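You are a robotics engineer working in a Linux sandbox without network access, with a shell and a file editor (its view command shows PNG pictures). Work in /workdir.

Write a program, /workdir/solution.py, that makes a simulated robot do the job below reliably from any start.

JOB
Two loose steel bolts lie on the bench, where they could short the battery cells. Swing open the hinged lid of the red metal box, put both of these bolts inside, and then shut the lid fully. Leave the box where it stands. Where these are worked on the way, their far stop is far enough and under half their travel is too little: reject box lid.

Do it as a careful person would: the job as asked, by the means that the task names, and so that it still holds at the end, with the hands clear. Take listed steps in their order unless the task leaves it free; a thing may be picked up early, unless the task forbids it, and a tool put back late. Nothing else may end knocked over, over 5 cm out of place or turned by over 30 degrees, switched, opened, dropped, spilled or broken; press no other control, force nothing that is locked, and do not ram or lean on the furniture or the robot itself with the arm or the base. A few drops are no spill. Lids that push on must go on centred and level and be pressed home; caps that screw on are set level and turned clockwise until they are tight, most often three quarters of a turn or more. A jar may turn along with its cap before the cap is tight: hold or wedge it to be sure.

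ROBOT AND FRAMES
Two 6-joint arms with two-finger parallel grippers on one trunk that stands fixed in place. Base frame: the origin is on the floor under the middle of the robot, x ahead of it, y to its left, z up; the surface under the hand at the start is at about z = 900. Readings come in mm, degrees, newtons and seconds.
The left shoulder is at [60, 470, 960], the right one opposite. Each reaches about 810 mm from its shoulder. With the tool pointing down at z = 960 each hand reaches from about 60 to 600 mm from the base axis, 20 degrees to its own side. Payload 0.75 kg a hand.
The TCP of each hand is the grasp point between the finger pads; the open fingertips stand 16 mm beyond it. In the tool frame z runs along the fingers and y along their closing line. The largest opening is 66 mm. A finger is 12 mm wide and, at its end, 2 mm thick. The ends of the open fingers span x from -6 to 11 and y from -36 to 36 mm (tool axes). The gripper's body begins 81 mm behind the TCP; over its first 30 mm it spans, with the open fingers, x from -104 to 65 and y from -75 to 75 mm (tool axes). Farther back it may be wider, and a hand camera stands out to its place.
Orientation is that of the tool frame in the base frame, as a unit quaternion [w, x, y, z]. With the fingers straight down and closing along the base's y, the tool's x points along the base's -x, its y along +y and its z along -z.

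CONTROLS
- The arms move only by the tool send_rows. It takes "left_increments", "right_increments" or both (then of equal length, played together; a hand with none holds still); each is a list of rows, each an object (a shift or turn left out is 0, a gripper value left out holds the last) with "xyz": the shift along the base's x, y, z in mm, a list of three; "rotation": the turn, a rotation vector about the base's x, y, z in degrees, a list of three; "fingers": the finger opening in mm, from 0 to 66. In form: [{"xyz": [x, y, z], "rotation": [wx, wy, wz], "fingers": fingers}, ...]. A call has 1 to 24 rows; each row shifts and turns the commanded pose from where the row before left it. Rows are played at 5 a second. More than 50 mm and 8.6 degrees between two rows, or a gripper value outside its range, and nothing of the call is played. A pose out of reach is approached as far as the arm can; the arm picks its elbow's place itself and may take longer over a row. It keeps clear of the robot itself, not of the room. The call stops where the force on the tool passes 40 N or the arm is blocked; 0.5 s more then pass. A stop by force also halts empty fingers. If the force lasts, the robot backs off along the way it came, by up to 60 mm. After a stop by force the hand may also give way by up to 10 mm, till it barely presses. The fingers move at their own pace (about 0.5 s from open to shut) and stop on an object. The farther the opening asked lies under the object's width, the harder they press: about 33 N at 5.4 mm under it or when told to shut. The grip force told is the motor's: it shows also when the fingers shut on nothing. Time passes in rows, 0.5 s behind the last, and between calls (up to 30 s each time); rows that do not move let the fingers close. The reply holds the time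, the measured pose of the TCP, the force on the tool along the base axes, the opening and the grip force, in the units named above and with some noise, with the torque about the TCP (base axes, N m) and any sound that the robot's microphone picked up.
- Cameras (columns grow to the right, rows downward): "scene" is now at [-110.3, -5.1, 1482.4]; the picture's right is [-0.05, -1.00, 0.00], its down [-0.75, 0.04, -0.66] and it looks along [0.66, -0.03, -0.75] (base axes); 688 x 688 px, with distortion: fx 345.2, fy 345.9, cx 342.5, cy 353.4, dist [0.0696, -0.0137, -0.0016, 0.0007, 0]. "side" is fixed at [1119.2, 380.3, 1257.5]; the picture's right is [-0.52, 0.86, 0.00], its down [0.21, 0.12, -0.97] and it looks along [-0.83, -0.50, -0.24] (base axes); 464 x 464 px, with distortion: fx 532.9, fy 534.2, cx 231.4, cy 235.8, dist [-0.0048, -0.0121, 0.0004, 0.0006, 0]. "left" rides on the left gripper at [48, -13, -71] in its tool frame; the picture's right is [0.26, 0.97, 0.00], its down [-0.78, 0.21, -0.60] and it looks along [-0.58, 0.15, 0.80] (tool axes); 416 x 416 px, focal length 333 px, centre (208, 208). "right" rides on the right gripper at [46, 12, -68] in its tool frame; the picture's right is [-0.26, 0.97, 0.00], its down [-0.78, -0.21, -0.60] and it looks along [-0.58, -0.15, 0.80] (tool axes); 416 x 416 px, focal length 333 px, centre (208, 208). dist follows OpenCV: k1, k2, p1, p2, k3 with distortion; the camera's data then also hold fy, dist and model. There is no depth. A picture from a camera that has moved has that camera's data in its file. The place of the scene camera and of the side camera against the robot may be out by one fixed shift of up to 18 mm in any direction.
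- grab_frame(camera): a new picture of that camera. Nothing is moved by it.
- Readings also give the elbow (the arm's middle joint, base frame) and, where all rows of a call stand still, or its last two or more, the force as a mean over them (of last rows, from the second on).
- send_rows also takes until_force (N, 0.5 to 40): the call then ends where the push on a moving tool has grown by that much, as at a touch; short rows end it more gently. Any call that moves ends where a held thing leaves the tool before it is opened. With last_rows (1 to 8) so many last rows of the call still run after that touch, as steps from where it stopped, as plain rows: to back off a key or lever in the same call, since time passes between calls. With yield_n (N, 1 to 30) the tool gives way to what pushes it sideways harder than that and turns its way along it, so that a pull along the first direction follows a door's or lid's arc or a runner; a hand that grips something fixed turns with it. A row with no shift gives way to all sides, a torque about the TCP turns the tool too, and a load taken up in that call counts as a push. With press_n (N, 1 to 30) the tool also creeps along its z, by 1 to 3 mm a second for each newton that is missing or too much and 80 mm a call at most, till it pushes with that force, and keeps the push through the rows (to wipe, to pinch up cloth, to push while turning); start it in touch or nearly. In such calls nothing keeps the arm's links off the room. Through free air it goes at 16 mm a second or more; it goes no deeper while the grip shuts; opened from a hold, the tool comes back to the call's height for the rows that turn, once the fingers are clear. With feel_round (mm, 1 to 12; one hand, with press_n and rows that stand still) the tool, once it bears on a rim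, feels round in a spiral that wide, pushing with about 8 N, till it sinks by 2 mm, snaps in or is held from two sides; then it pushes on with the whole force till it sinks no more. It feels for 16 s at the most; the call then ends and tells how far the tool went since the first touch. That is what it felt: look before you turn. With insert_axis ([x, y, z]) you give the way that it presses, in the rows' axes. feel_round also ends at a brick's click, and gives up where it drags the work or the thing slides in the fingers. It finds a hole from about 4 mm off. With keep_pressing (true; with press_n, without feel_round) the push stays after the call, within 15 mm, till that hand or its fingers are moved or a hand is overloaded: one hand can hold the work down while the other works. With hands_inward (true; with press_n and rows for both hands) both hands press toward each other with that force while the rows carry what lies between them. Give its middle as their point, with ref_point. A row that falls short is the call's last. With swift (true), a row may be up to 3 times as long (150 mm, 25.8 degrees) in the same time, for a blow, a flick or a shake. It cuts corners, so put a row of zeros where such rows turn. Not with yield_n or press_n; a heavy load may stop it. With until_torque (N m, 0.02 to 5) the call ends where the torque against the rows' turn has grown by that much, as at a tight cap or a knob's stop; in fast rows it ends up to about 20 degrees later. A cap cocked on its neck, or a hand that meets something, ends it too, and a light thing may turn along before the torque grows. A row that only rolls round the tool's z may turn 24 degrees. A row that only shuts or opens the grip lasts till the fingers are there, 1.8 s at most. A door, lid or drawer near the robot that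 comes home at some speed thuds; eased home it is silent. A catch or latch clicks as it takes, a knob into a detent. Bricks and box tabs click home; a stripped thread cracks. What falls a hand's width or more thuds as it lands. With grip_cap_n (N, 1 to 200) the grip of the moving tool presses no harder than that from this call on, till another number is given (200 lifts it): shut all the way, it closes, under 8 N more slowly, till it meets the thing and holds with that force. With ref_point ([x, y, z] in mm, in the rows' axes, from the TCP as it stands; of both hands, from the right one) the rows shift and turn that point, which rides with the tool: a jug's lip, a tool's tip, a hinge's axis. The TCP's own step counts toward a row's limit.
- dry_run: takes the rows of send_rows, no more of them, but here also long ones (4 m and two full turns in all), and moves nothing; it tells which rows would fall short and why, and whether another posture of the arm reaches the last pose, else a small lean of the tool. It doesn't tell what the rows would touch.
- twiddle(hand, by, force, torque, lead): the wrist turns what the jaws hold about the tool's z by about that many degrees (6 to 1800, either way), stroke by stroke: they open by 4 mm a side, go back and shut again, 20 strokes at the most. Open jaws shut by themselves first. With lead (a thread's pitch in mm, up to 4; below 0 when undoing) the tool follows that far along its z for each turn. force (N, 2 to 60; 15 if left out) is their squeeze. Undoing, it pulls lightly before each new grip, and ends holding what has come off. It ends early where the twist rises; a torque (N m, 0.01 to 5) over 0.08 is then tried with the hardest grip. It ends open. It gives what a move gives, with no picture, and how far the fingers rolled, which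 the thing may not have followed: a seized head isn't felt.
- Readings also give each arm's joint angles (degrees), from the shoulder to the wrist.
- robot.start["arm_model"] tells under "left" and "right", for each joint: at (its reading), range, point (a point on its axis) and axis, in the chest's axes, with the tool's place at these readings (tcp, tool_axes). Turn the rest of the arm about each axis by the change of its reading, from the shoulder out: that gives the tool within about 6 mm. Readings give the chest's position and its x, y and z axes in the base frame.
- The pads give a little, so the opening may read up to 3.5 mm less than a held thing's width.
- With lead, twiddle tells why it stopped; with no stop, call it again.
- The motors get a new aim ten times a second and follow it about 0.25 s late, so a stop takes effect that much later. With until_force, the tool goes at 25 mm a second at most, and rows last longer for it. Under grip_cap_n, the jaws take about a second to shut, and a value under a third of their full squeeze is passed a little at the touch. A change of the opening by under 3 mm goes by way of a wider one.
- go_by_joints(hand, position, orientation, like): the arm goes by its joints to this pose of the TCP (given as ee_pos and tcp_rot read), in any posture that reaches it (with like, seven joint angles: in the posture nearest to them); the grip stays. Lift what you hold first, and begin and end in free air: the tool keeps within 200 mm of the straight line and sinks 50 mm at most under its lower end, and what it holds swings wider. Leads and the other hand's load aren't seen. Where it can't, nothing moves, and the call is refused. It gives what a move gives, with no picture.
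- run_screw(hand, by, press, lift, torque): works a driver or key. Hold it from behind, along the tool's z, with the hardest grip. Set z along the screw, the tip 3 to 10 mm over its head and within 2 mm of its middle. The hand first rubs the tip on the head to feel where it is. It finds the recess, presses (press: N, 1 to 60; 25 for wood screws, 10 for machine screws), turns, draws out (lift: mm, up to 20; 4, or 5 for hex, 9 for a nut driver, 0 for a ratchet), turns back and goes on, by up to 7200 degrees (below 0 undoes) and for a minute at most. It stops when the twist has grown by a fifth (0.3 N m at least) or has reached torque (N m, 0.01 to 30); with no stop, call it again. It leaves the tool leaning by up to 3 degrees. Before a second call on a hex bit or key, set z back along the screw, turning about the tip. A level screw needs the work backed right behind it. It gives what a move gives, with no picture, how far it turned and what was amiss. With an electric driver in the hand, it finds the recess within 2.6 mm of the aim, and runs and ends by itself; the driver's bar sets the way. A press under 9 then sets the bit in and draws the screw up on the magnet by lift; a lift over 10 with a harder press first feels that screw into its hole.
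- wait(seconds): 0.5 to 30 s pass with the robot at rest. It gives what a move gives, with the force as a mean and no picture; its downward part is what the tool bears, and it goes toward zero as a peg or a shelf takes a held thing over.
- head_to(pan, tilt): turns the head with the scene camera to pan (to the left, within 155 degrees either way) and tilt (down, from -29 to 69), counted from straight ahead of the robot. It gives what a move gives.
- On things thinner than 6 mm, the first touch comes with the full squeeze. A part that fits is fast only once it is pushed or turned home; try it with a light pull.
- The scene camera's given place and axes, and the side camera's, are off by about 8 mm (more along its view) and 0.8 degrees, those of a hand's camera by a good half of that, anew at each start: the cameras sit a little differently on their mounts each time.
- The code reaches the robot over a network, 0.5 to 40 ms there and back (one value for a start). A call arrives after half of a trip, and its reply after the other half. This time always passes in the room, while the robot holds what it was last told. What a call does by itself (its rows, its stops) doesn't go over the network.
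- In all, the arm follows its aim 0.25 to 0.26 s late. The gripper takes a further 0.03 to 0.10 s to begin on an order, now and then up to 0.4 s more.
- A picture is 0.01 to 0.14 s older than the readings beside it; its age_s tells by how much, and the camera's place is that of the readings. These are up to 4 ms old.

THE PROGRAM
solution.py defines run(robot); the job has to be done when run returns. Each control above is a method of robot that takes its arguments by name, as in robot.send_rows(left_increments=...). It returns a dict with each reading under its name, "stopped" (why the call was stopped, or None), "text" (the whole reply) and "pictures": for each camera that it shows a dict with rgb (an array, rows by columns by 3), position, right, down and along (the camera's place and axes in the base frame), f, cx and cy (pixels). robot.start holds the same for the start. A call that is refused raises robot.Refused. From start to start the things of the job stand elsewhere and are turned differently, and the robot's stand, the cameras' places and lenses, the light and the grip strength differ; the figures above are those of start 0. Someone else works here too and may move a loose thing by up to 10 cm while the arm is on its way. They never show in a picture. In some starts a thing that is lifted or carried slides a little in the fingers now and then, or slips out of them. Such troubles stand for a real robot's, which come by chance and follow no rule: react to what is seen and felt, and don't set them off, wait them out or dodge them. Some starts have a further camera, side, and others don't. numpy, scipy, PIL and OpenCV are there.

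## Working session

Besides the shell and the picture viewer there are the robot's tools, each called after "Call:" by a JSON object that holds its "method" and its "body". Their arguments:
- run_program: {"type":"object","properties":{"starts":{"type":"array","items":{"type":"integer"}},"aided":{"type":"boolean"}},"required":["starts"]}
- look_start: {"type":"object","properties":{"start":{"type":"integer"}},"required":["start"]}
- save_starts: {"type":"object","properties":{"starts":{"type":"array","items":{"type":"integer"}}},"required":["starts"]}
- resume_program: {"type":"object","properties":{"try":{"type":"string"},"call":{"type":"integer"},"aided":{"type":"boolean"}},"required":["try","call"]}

Start 0 reads:
time: 0.0
left_ee_pos: [256.2, 136.3, 1149.5]
left_tcp_rot: [-0.003, 0.001, 1.0, 0.004]
left_wrist_force: [-0.4, 0.2, -0.2]
left_ft_torque: [0.02, 0.08, -0.01]
left_width: 65.9
left_grasp_force: 0.0
left_joint angles: [59.5, 9.3, 0.0, 60.7, 0.0, 110.6, 59.5]
left_elbow: [113.8, 376.3, 1248.5]
right_ee_pos: [266.0, -642.8, 1140.6]
right_tcp_rot: [-0.011, 0.0, 1.0, 0.009]
right_wrist_force: [0.4, 0.6, -0.2]
right_ft_torque: [-0.08, 0.0, -0.03]
right_width: 65.9
right_grasp_force: 0.0
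right_joint angles: [-39.9, -14.2, 0.0, 89.7, 0.0, 106.1, -40.0]
right_elbow: [47.0, -461.9, 1266.0]
chest position: [0.3, 0.0, 959.9]
chest axes: [[1.0, -0.0002, 0.0], [0.0002, 1.0, 0.0], [0.0, 0.0, 1.0]]
head pan, tilt: [-3.0, 48.8]
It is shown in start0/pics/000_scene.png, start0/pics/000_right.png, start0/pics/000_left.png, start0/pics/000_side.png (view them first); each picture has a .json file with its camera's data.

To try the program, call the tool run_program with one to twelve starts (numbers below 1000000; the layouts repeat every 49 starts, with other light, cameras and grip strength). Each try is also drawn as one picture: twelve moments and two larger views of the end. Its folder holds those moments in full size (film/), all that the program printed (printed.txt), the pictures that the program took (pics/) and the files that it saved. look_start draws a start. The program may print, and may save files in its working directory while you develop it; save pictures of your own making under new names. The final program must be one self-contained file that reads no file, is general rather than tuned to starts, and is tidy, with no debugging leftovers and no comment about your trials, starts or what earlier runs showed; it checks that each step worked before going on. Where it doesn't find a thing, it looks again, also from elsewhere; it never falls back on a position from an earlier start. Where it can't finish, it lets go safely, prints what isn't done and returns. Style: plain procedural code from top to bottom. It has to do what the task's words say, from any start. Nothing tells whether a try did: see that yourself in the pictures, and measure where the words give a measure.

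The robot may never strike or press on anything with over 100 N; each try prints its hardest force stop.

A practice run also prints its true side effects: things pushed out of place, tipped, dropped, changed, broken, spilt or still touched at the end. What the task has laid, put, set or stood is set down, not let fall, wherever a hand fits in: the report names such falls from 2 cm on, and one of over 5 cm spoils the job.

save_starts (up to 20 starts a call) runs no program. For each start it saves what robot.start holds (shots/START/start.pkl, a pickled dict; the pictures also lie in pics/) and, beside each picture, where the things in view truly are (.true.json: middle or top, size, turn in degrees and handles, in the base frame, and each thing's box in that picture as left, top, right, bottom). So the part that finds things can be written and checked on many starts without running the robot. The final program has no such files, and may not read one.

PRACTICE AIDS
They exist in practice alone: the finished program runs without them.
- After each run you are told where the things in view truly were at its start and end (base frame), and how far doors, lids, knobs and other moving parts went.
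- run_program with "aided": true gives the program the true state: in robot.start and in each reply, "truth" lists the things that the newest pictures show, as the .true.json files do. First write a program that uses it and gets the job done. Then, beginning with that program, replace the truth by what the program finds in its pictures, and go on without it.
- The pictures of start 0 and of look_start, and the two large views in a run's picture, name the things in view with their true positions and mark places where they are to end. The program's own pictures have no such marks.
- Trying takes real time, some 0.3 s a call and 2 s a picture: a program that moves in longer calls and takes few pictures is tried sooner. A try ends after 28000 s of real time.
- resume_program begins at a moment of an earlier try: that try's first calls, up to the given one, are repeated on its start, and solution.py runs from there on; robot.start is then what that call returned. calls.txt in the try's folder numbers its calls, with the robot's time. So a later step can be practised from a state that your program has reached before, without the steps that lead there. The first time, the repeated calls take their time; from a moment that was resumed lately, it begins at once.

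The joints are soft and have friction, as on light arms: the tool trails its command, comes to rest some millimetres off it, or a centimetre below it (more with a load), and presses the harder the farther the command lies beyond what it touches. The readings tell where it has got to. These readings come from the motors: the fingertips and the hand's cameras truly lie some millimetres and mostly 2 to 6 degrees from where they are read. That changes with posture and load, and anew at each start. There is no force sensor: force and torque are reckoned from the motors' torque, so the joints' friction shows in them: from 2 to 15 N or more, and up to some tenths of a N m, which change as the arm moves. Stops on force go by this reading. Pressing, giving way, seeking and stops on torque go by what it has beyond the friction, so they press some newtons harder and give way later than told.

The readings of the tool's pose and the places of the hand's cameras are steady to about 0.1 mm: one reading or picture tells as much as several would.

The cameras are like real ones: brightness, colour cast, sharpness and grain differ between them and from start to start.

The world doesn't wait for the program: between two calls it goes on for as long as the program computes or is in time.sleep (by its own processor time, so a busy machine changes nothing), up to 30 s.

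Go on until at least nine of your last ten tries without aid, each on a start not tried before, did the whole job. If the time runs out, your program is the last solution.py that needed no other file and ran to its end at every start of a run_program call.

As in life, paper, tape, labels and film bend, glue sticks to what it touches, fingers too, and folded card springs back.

```bash
cd /workdir; ls -laR . | head -50; for f in start0/pics/*.json; do echo $f; cat $f; echo; done; nproc; python3 -V
```

```text
.:
total 16
drwxr-xr-x  4 agent agent 4096 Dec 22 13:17 .
drwxr-xr-x 22 root  root  4096 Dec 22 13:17 ..
drwxr-xr-x  2 agent agent 4096 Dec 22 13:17 pics
drwxr-xr-x  3 agent agent 4096 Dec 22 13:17 start0

./pics:
total 8
drwxr-xr-x 2 agent agent 4096 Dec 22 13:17 .
drwxr-xr-x 4 agent agent 4096 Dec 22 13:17 ..

./start0:
total 12
drwxr-xr-x 3 agent agent 4096 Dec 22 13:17 .
drwxr-xr-x 4 agent agent 4096 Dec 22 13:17 ..
drwxr-xr-x 2 agent agent 4096 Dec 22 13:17 pics

./start0/pics:
total 1288
drwxr-xr-x 2 agent agent   4096 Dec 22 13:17 .
drwxr-xr-x 3 agent agent   4096 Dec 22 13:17 ..
-rw-r--r-- 1 agent agent    194 Jan  1  1970 000_left.json
-rw-r--r-- 1 agent agent 203791 Jan  1  1970 000_left.png
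-rw-r--r-- 1 agent agent    198 Jan  1  1970 000_right.json
-rw-r--r-- 1 agent agent 215518 Jan  1  1970 000_right.png
-rw-r--r-- 1 agent agent    274 Jan  1  1970 000_scene.json
-rw-r--r-- 1 agent agent 601385 Jan  1  1970 000_scene.png
-rw-r--r-- 1 agent agent    276 Jan  1  1970 000_side.json
-rw-r--r-- 1 agent agent 268882 Jan  1  1970 000_side.png
start0/pics/000_left.json
{"position": [210.1, 122.1, 1221.0], "right": [-0.2556, 0.9667, 0.0103], "down": [0.7791, 0.1997, 0.5942], "along": [0.5724, 0.16, -0.8042], "f": 333.4, "cx": 208.0, "cy": 208.0, "age_s": 0.038}
start0/pics/000_right.json
{"position": [222.0, -630.7, 1209.4], "right": [0.2563, 0.9666, 0.0121], "down": [0.7885, -0.2163, 0.5757], "along": [0.5591, -0.1379, -0.8175], "f": 333.4, "cx": 208.0, "cy": 208.0, "age_s": 0.047}
start0/pics/000_scene.json
{"position": [-110.3, -5.1, 1482.4], "right": [-0.0527, -0.9986, 0.0], "down": [-0.751, 0.0397, -0.6591], "along": [0.6582, -0.0348, -0.752], "f": 345.2, "cx": 342.5, "cy": 353.4, "fy": 345.9, "dist": [0.0696, -0.0137, -0.0016, 0.0007, 0], "model": "radial", "age_s": 0.026}
start0/pics/000_side.json
{"position": [1119.2, 380.3, 1257.5], "right": [-0.5157, 0.8568, 0.0], "down": [0.2063, 0.1242, -0.9706], "along": [-0.8316, -0.5005, -0.2408], "f": 532.9, "cx": 231.4, "cy": 235.8, "fy": 534.2, "dist": [-0.0048, -0.0121, 0.0004, 0.0006, 0], "model": "radial", "age_s": 0.068}
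2
Python 3.13.15
```

View /workdir/start0/pics/000_scene.png

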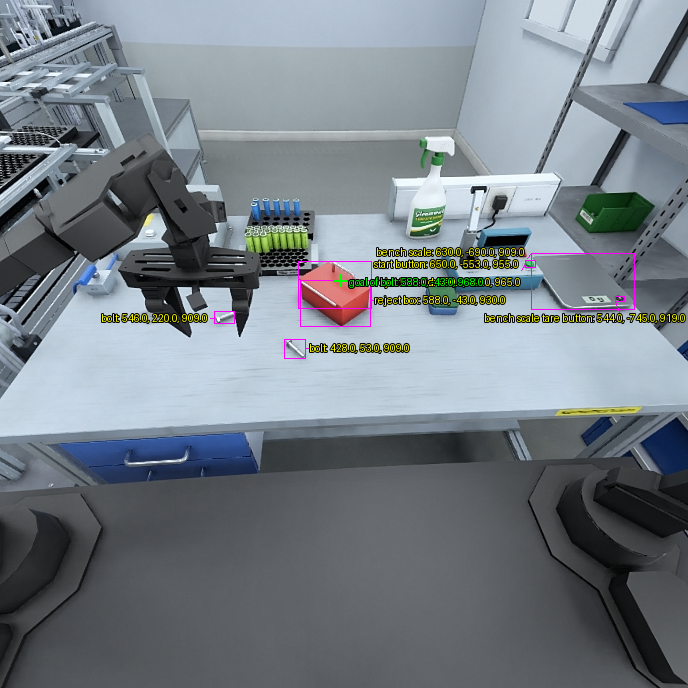

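View /workdir/start0/pics/000_right.png

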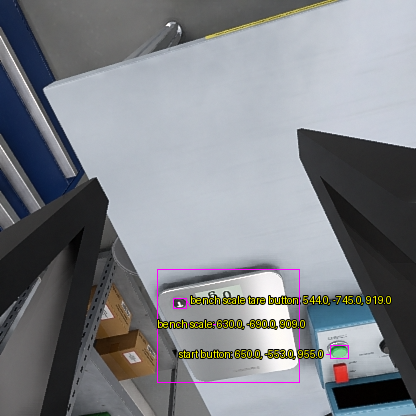

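View /workdir/start0/pics/000_left.png

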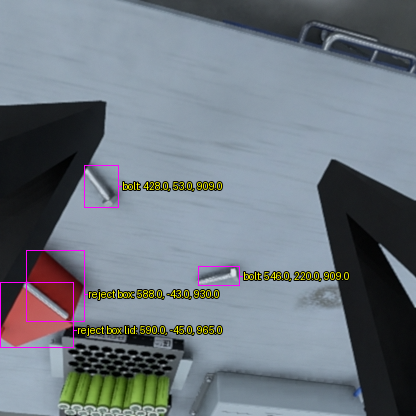

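View /workdir/start0/pics/000_side.png

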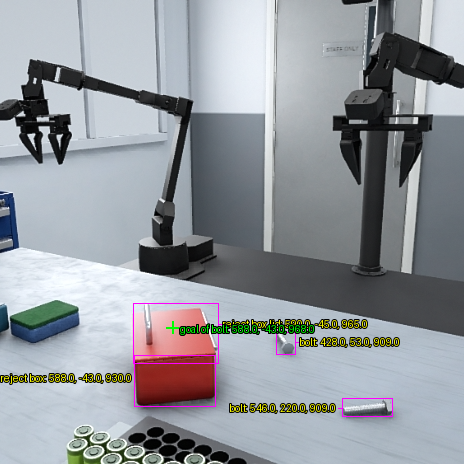

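Call:
{"method": "save_starts", "body": {"starts": [0,1,2,3,4,5,6,7,8,9,10,11,12,13,14,15,16,17,18,19]}}

```text
shots/0: start.pkl, pics/000_scene.true.json, pics/000_right.true.json, pics/000_left.true.json, pics/000_side.true.json
shots/1: start.pkl, pics/000_scene.true.json, pics/000_right.true.json, pics/000_left.true.json, pics/000_side.true.json
shots/2: start.pkl, pics/000_scene.true.json, pics/000_right.true.json, pics/000_left.true.json, pics/000_side.true.json
shots/3: start.pkl, pics/000_scene.true.json, pics/000_right.true.json, pics/000_left.true.json, pics/000_side.true.json
shots/4: start.pkl, pics/000_scene.true.json, pics/000_right.true.json, pics/000_left.true.json, pics/000_side.true.json
shots/5: start.pkl, pics/000_scene.true.json, pics/000_right.true.json, pics/000_left.true.json, pics/000_side.true.json
shots/6: start.pkl, pics/000_scene.true.json, pics/000_right.true.json, pics/000_left.true.json, pics/000_side.true.json
shots/7: start.pkl, pics/000_scene.true.json, pics/000_right.true.json, pics/000_left.true.json, pics/000_side.true.json
shots/8: start.pkl, pics/000_scene.true.json, pics/000_right.true.json, pics/000_left.true.json, pics/000_side.true.json
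shots/9: start.pkl, pics/000_scene.true.json, pics/000_right.true.json, pics/000_left.true.json, pics/000_side.true.json
shots/10: start.pkl, pics/000_scene.true.json, pics/000_right.true.json, pics/000_left.true.json, pics/000_side.true.json
shots/11: start.pkl, pics/000_scene.true.json, pics/000_right.true.json, pics/000_left.true.json, pics/000_side.true.json
shots/12: start.pkl, pics/000_scene.true.json, pics/000_right.true.json, pics/000_left.true.json, pics/000_side.true.json
shots/13: start.pkl, pics/000_scene.true.json, pics/000_right.true.json, pics/000_left.true.json, pics/000_side.true.json
shots/14: start.pkl, pics/000_scene.true.json, pics/000_right.true.json, pics/000_left.true.json, pics/000_side.true.json
shots/15: start.pkl, pics/000_scene.true.json, pics/000_right.true.json, pics/000_left.true.json, pics/000_side.true.json
shots/16: start.pkl, pics/000_scene.true.json, pics/000_right.true.json, pics/000_left.true.json, pics/000_side.true.json
shots/17: start.pkl, pics/000_scene.true.json, pics/000_right.true.json, pics/000_left.true.json, pics/000_side.true.json
shots/18: start.pkl, pics/000_scene.true.json, pics/000_right.true.json, pics/000_left.true.json, pics/000_side.true.json
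shots/19: start.pkl, pics/000_scene.true.json, pics/000_right.true.json, pics/000_left.true.json, pics/000_side.true.json
```

```bash
cd /workdir; ls shots/0 shots/0/pics; cat shots/0/pics/000_scene.true.json; python3 -c "
import pickle
s=pickle.load(open('shots/0/start.pkl','rb'))
for k,v in s.items():
    if k=='pictures':
        for c,p in v.items(): print(c,{a:(b if a!='rgb' else b.shape) for a,b in p.items()})
    else: print(k,repr(v))
"; pip list 2>/dev/null
```

```text
shots/0:
pics
start.pkl

shots/0/pics:
000_left.json
000_left.png
000_left.true.json
000_right.json
000_right.png
000_right.true.json
000_scene.json
000_scene.png
000_scene.true.json
000_side.json
000_side.png
000_side.true.json
{"time_s": 0.0, "things": [{"name": "reject box lid", "centre": [590.0, -45.0, 965.0], "handles": [[608.0, -66.0, 991.0]], "moves": "turns", "axis": [-0.75, -0.66, 0.0], "pivot": [553.0, -3.0, 962.0], "now": -0.0, "shut_open": [0.0, 105.0], "box": [298, 261, 371, 308]}, {"name": "bolt", "centre": [546.0, 220.0, 909.0], "size": [58.0, 20.0, 17.0], "yaw": -56.0, "tilt": 0, "foot_top_z": [900.0, 917.0], "box": [214, 311, 234, 323]}, {"name": "reject box", "centre": [588.0, -43.0, 930.0], "size": [150.0, 100.0, 60.0], "yaw": 41.0, "tilt": 0, "foot_top_z": [900.0, 960.0], "box": [300, 280, 370, 326]}, {"name": "bolt", "centre": [428.0, 53.0, 909.0], "size": [58.0, 20.0, 17.0], "yaw": -141.0, "tilt": 0, "foot_top_z": [900.0, 917.0], "box": [284, 339, 305, 358]}, {"name": "bench scale tare button", "centre": [544.0, -745.0, 919.0], "handles": [[544.0, -745.0, 921.0]], "moves": "slides", "axis": [0.0, 0.0, -1.0], "now": -0.0, "shut_open": [0.0, 2.0], "box": [615, 296, 624, 301]}, {"name": "bench scale", "centre": [630.0, -690.0, 909.0], "size": [170.0, 220.0, 18.0], "yaw": -90.0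, "tilt": 0, "foot_top_z": [900.0, 918.0], "box": [531, 253, 634, 309]}, {"name": "start button", "centre": [650.0, -553.0, 955.0], "handles": [[650.0, -553.0, 960.0]], "moves": "slides", "axis": [0.0, 0.0, -1.0], "now": -0.0, "shut_open": [0.0, 4.0], "box": [525, 260, 535, 267]}]}stopped None
text 'time: 0.0\nleft_ee_pos: [256.2, 136.3, 1149.5]\nleft_tcp_rot: [-0.003, 0.001, 1.0, 0.004]\nleft_wrist_force: [-0.4, 0.2, -0.2]\nleft_ft_torque: [0.02, 0.08, -0.01]\nleft_width: 65.9\nleft_grasp_force: 0.0\nleft_joint angles: [59.5, 9.3, 0.0, 60.7, 0.0, 110.6, 59.5]\nleft_elbow: [113.8, 376.3, 1248.5]\nright_ee_pos: [266.0, -642.8, 1140.6]\nright_tcp_rot: [-0.011, 0.0, 1.0, 0.009]\nright_wrist_force: [0.4, 0.6, -0.2]\nright_ft_torque: [-0.08, 0.0, -0.03]\nright_width: 65.9\nright_grasp_force: 0.0\nright_joint angles: [-39.9, -14.2, 0.0, 89.7, 0.0, 106.1, -40.0]\nright_elbow: [47.0, -461.9, 1266.0]\nchest position: [0.3, 0.0, 959.9]\nchest axes: [[1.0, -0.0002, 0.0], [0.0002, 1.0, 0.0], [0.0, 0.0, 1.0]]\nhead pan, tilt: [-3.0, 48.8]'
time 0.0
left_ee_pos [256.2, 136.3, 1149.5]
left_tcp_rot [-0.003, 0.001, 1.0, 0.004]
left_wrist_force [-0.4, 0.2, -0.2]
left_ft_torque [0.02, 0.08, -0.01]
left_width 65.9
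left_grasp_force 0.0
left_joint angles [59.5, 9.3, 0.0, 60.7, 0.0, 110.6, 59.5]
left_elbow [113.8, 376.3, 1248.5]
right_ee_pos [266.0, -642.8, 1140.6]
right_tcp_rot [-0.011, 0.0, 1.0, 0.009]
right_wrist_force [0.4, 0.6, -0.2]
right_ft_torque [-0.08, 0.0, -0.03]
right_width 65.9
right_grasp_force 0.0
right_joint angles [-39.9, -14.2, 0.0, 89.7, 0.0, 106.1, -40.0]
right_elbow [47.0, -461.9, 1266.0]
chest position [0.3, 0.0, 959.9]
chest axes [[1.0, -0.0002, 0.0], [0.0002, 1.0, 0.0], [0.0, 0.0, 1.0]]
head pan, tilt [-3.0, 48.8]
scene {'position': array([-110.3,   -5.1, 1482.4]), 'right': array([-0.0527, -0.9986,  0.    ]), 'down': array([-0.751 ,  0.0397, -0.6591]), 'along': array([ 0.6582, -0.0348, -0.752 ]), 'f': 345.2, 'cx': 342.5, 'cy': 353.4, 'fy': 345.9, 'dist': array([ 0.0696, -0.0137, -0.0016,  0.0007,  0.    ]), 'model': 'radial', 'age_s': 0.026, 'rgb': (688, 688, 3)}
right {'position': array([ 222. , -630.7, 1209.4]), 'right': array([0.2563, 0.9666, 0.0121]), 'down': array([ 0.7885, -0.2163,  0.5757]), 'along': array([ 0.5591, -0.1379, -0.8175]), 'f': 333.4, 'cx': 208.0, 'cy': 208.0, 'age_s': 0.047, 'rgb': (416, 416, 3)}
left {'position': array([ 210.1,  122.1, 1221. ]), 'right': array([-0.2556,  0.9667,  0.0103]), 'down': array([0.7791, 0.1997, 0.5942]), 'along': array([ 0.5724,  0.16  , -0.8042]), 'f': 333.4, 'cx': 208.0, 'cy': 208.0, 'age_s': 0.038, 'rgb': (416, 416, 3)}
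side {'position': array([1119.2,  380.3, 1257.5]), 'right': array([-0.5157,  0.8568,  0.    ]), 'down': array([ 0.2063,  0.1242, -0.9706]), 'along': array([-0.8316, -0.5005, -0.2408]), 'f': 532.9, 'cx': 231.4, 'cy': 235.8, 'fy': 534.2, 'dist': array([-0.0048, -0.0121,  0.0004,  0.0006,  0.    ]), 'model': 'radial', 'age_s': 0.068, 'rgb': (464, 464, 3)}
arm_model {'left': {'at': [59.55, 9.3, 0.0, 60.66, 0.03, 110.64, 59.46], 'range': [[-175.0, 175.0], [-104.0, 70.0], [0.0, 0.0], [2.0, 178.0], [-175.0, 175.0], [-105.0, 126.0], [-175.0, 175.0]], 'point': [[60.0, 470.0, -48.0], [60.0, 470.0, 0.0], [60.0, 470.0, 0.0], [114.4, 377.6, 286.4], [209.6, 215.6, 355.0], [257.2, 134.6, 389.2], [256.6, 135.5, 284.5]], 'axis': [[0.0, 0.0, -1.0], [0.862, 0.5069, 0.0], [0.0, 0.0, 0.0], [0.862, 0.5069, 0.0], [-0.4762, 0.8098, -0.3427], [0.8621, 0.5067, -0.0005], [0.0057, -0.0087, 0.9999]], 'slides': [False, False, False, False, False, False, False], 'tcp': [256.1, 136.3, 189.5], 'tool_axes': [[-1.0, 0.0009, 0.0049], [0.001, 1.0, 0.0087], [-0.0049, 0.0087, -1.0]]}, 'right': {'at': [-39.95, -14.22, 0.0, 89.75, -0.01, 106.1, -39.96], 'range': [[-175.0, 175.0], [-104.0, 70.0], [0.0, 0.0], [2.0, 178.0], [-175.0, 175.0], [-105.0, 126.0], [-175.0, 175.0]], 'point': [[60.0, -470.0, -48.1], [60.0, -470.0, 0.0], [60.0, -470.0, 0.0], [47.8, -459.8, 305.4], [196.2, -584.1, 355.4], [270.5, -646.3, 380.4], [268.2, -644.4, 275.7]], 'axis': [[0.0, 0.0, 1.0], [0.6421, 0.7666, 0.0], [0.0, 0.0, 0.0], [0.6421, 0.7666, 0.0], [0.7423, -0.6217, 0.2499], [0.6421, 0.7666, -0.0002], [-0.022, 0.0181, -0.9996]], 'slides': [False, False, False, False, False, False, False], 'tcp': [266.2, -642.7, 180.7], 'tool_axes': [[-0.9998, 0.0004, 0.0212], [0.0008, 0.9998, 0.0181], [-0.0212, 0.0181, -0.9996]]}}
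```

Call:
{"method": "save_starts", "body": {"starts": [20,21,22,23,24,25,26,27,28,29,30,31,32,33,34,35,36,37,38,39]}}

```text
shots/20: start.pkl, pics/000_scene.true.json, pics/000_right.true.json, pics/000_left.true.json, pics/000_side.true.json
shots/21: start.pkl, pics/000_scene.true.json, pics/000_right.true.json, pics/000_left.true.json, pics/000_side.true.json
shots/22: start.pkl, pics/000_scene.true.json, pics/000_right.true.json, pics/000_left.true.json, pics/000_side.true.json
shots/23: start.pkl, pics/000_scene.true.json, pics/000_right.true.json, pics/000_left.true.json, pics/000_side.true.json
shots/24: start.pkl, pics/000_scene.true.json, pics/000_right.true.json, pics/000_left.true.json, pics/000_side.true.json
shots/25: start.pkl, pics/000_scene.true.json, pics/000_right.true.json, pics/000_left.true.json, pics/000_side.true.json
shots/26: start.pkl, pics/000_scene.true.json, pics/000_right.true.json, pics/000_left.true.json, pics/000_side.true.json
shots/27: start.pkl, pics/000_scene.true.json, pics/000_right.true.json, pics/000_left.true.json, pics/000_side.true.json
shots/28: start.pkl, pics/000_scene.true.json, pics/000_right.true.json, pics/000_left.true.json, pics/000_side.true.json
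shots/29: start.pkl, pics/000_scene.true.json, pics/000_right.true.json, pics/000_left.true.json, pics/000_side.true.json
shots/30: start.pkl, pics/000_scene.true.json, pics/000_right.true.json, pics/000_left.true.json, pics/000_side.true.json
shots/31: start.pkl, pics/000_scene.true.json, pics/000_right.true.json, pics/000_left.true.json, pics/000_side.true.json
shots/32: start.pkl, pics/000_scene.true.json, pics/000_right.true.json, pics/000_left.true.json, pics/000_side.true.json
shots/33: start.pkl, pics/000_scene.true.json, pics/000_right.true.json, pics/000_left.true.json, pics/000_side.true.json
shots/34: start.pkl, pics/000_scene.true.json, pics/000_right.true.json, pics/000_left.true.json, pics/000_side.true.json
shots/35: start.pkl, pics/000_scene.true.json, pics/000_right.true.json, pics/000_left.true.json, pics/000_side.true.json
shots/36: start.pkl, pics/000_scene.true.json, pics/000_right.true.json, pics/000_left.true.json, pics/000_side.true.json
shots/37: start.pkl, pics/000_scene.true.json, pics/000_right.true.json, pics/000_left.true.json, pics/000_side.true.json
shots/38: start.pkl, pics/000_scene.true.json, pics/000_right.true.json, pics/000_left.true.json, pics/000_side.true.json
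shots/39: start.pkl, pics/000_scene.true.json, pics/000_right.true.json, pics/000_left.true.json, pics/000_side.true.json
```

Call:
{"method": "save_starts", "body": {"starts": [40,41,42,43,44,45,46,47,48]}}

```text
shots/40: start.pkl, pics/000_scene.true.json, pics/000_right.true.json, pics/000_left.true.json, pics/000_side.true.json
shots/41: start.pkl, pics/000_scene.true.json, pics/000_right.true.json, pics/000_left.true.json, pics/000_side.true.json
shots/42: start.pkl, pics/000_scene.true.json, pics/000_right.true.json, pics/000_left.true.json, pics/000_side.true.json
shots/43: start.pkl, pics/000_scene.true.json, pics/000_right.true.json, pics/000_left.true.json, pics/000_side.true.json
shots/44: start.pkl, pics/000_scene.true.json, pics/000_right.true.json, pics/000_left.true.json, pics/000_side.true.json
shots/45: start.pkl, pics/000_scene.true.json, pics/000_right.true.json, pics/000_left.true.json, pics/000_side.true.json
shots/46: start.pkl, pics/000_scene.true.json, pics/000_right.true.json, pics/000_left.true.json, pics/000_side.true.json
shots/47: start.pkl, pics/000_scene.true.json, pics/000_right.true.json, pics/000_left.true.json, pics/000_side.true.json
shots/48: start.pkl, pics/000_scene.true.json, pics/000_right.true.json, pics/000_left.true.json, pics/000_side.true.json
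```

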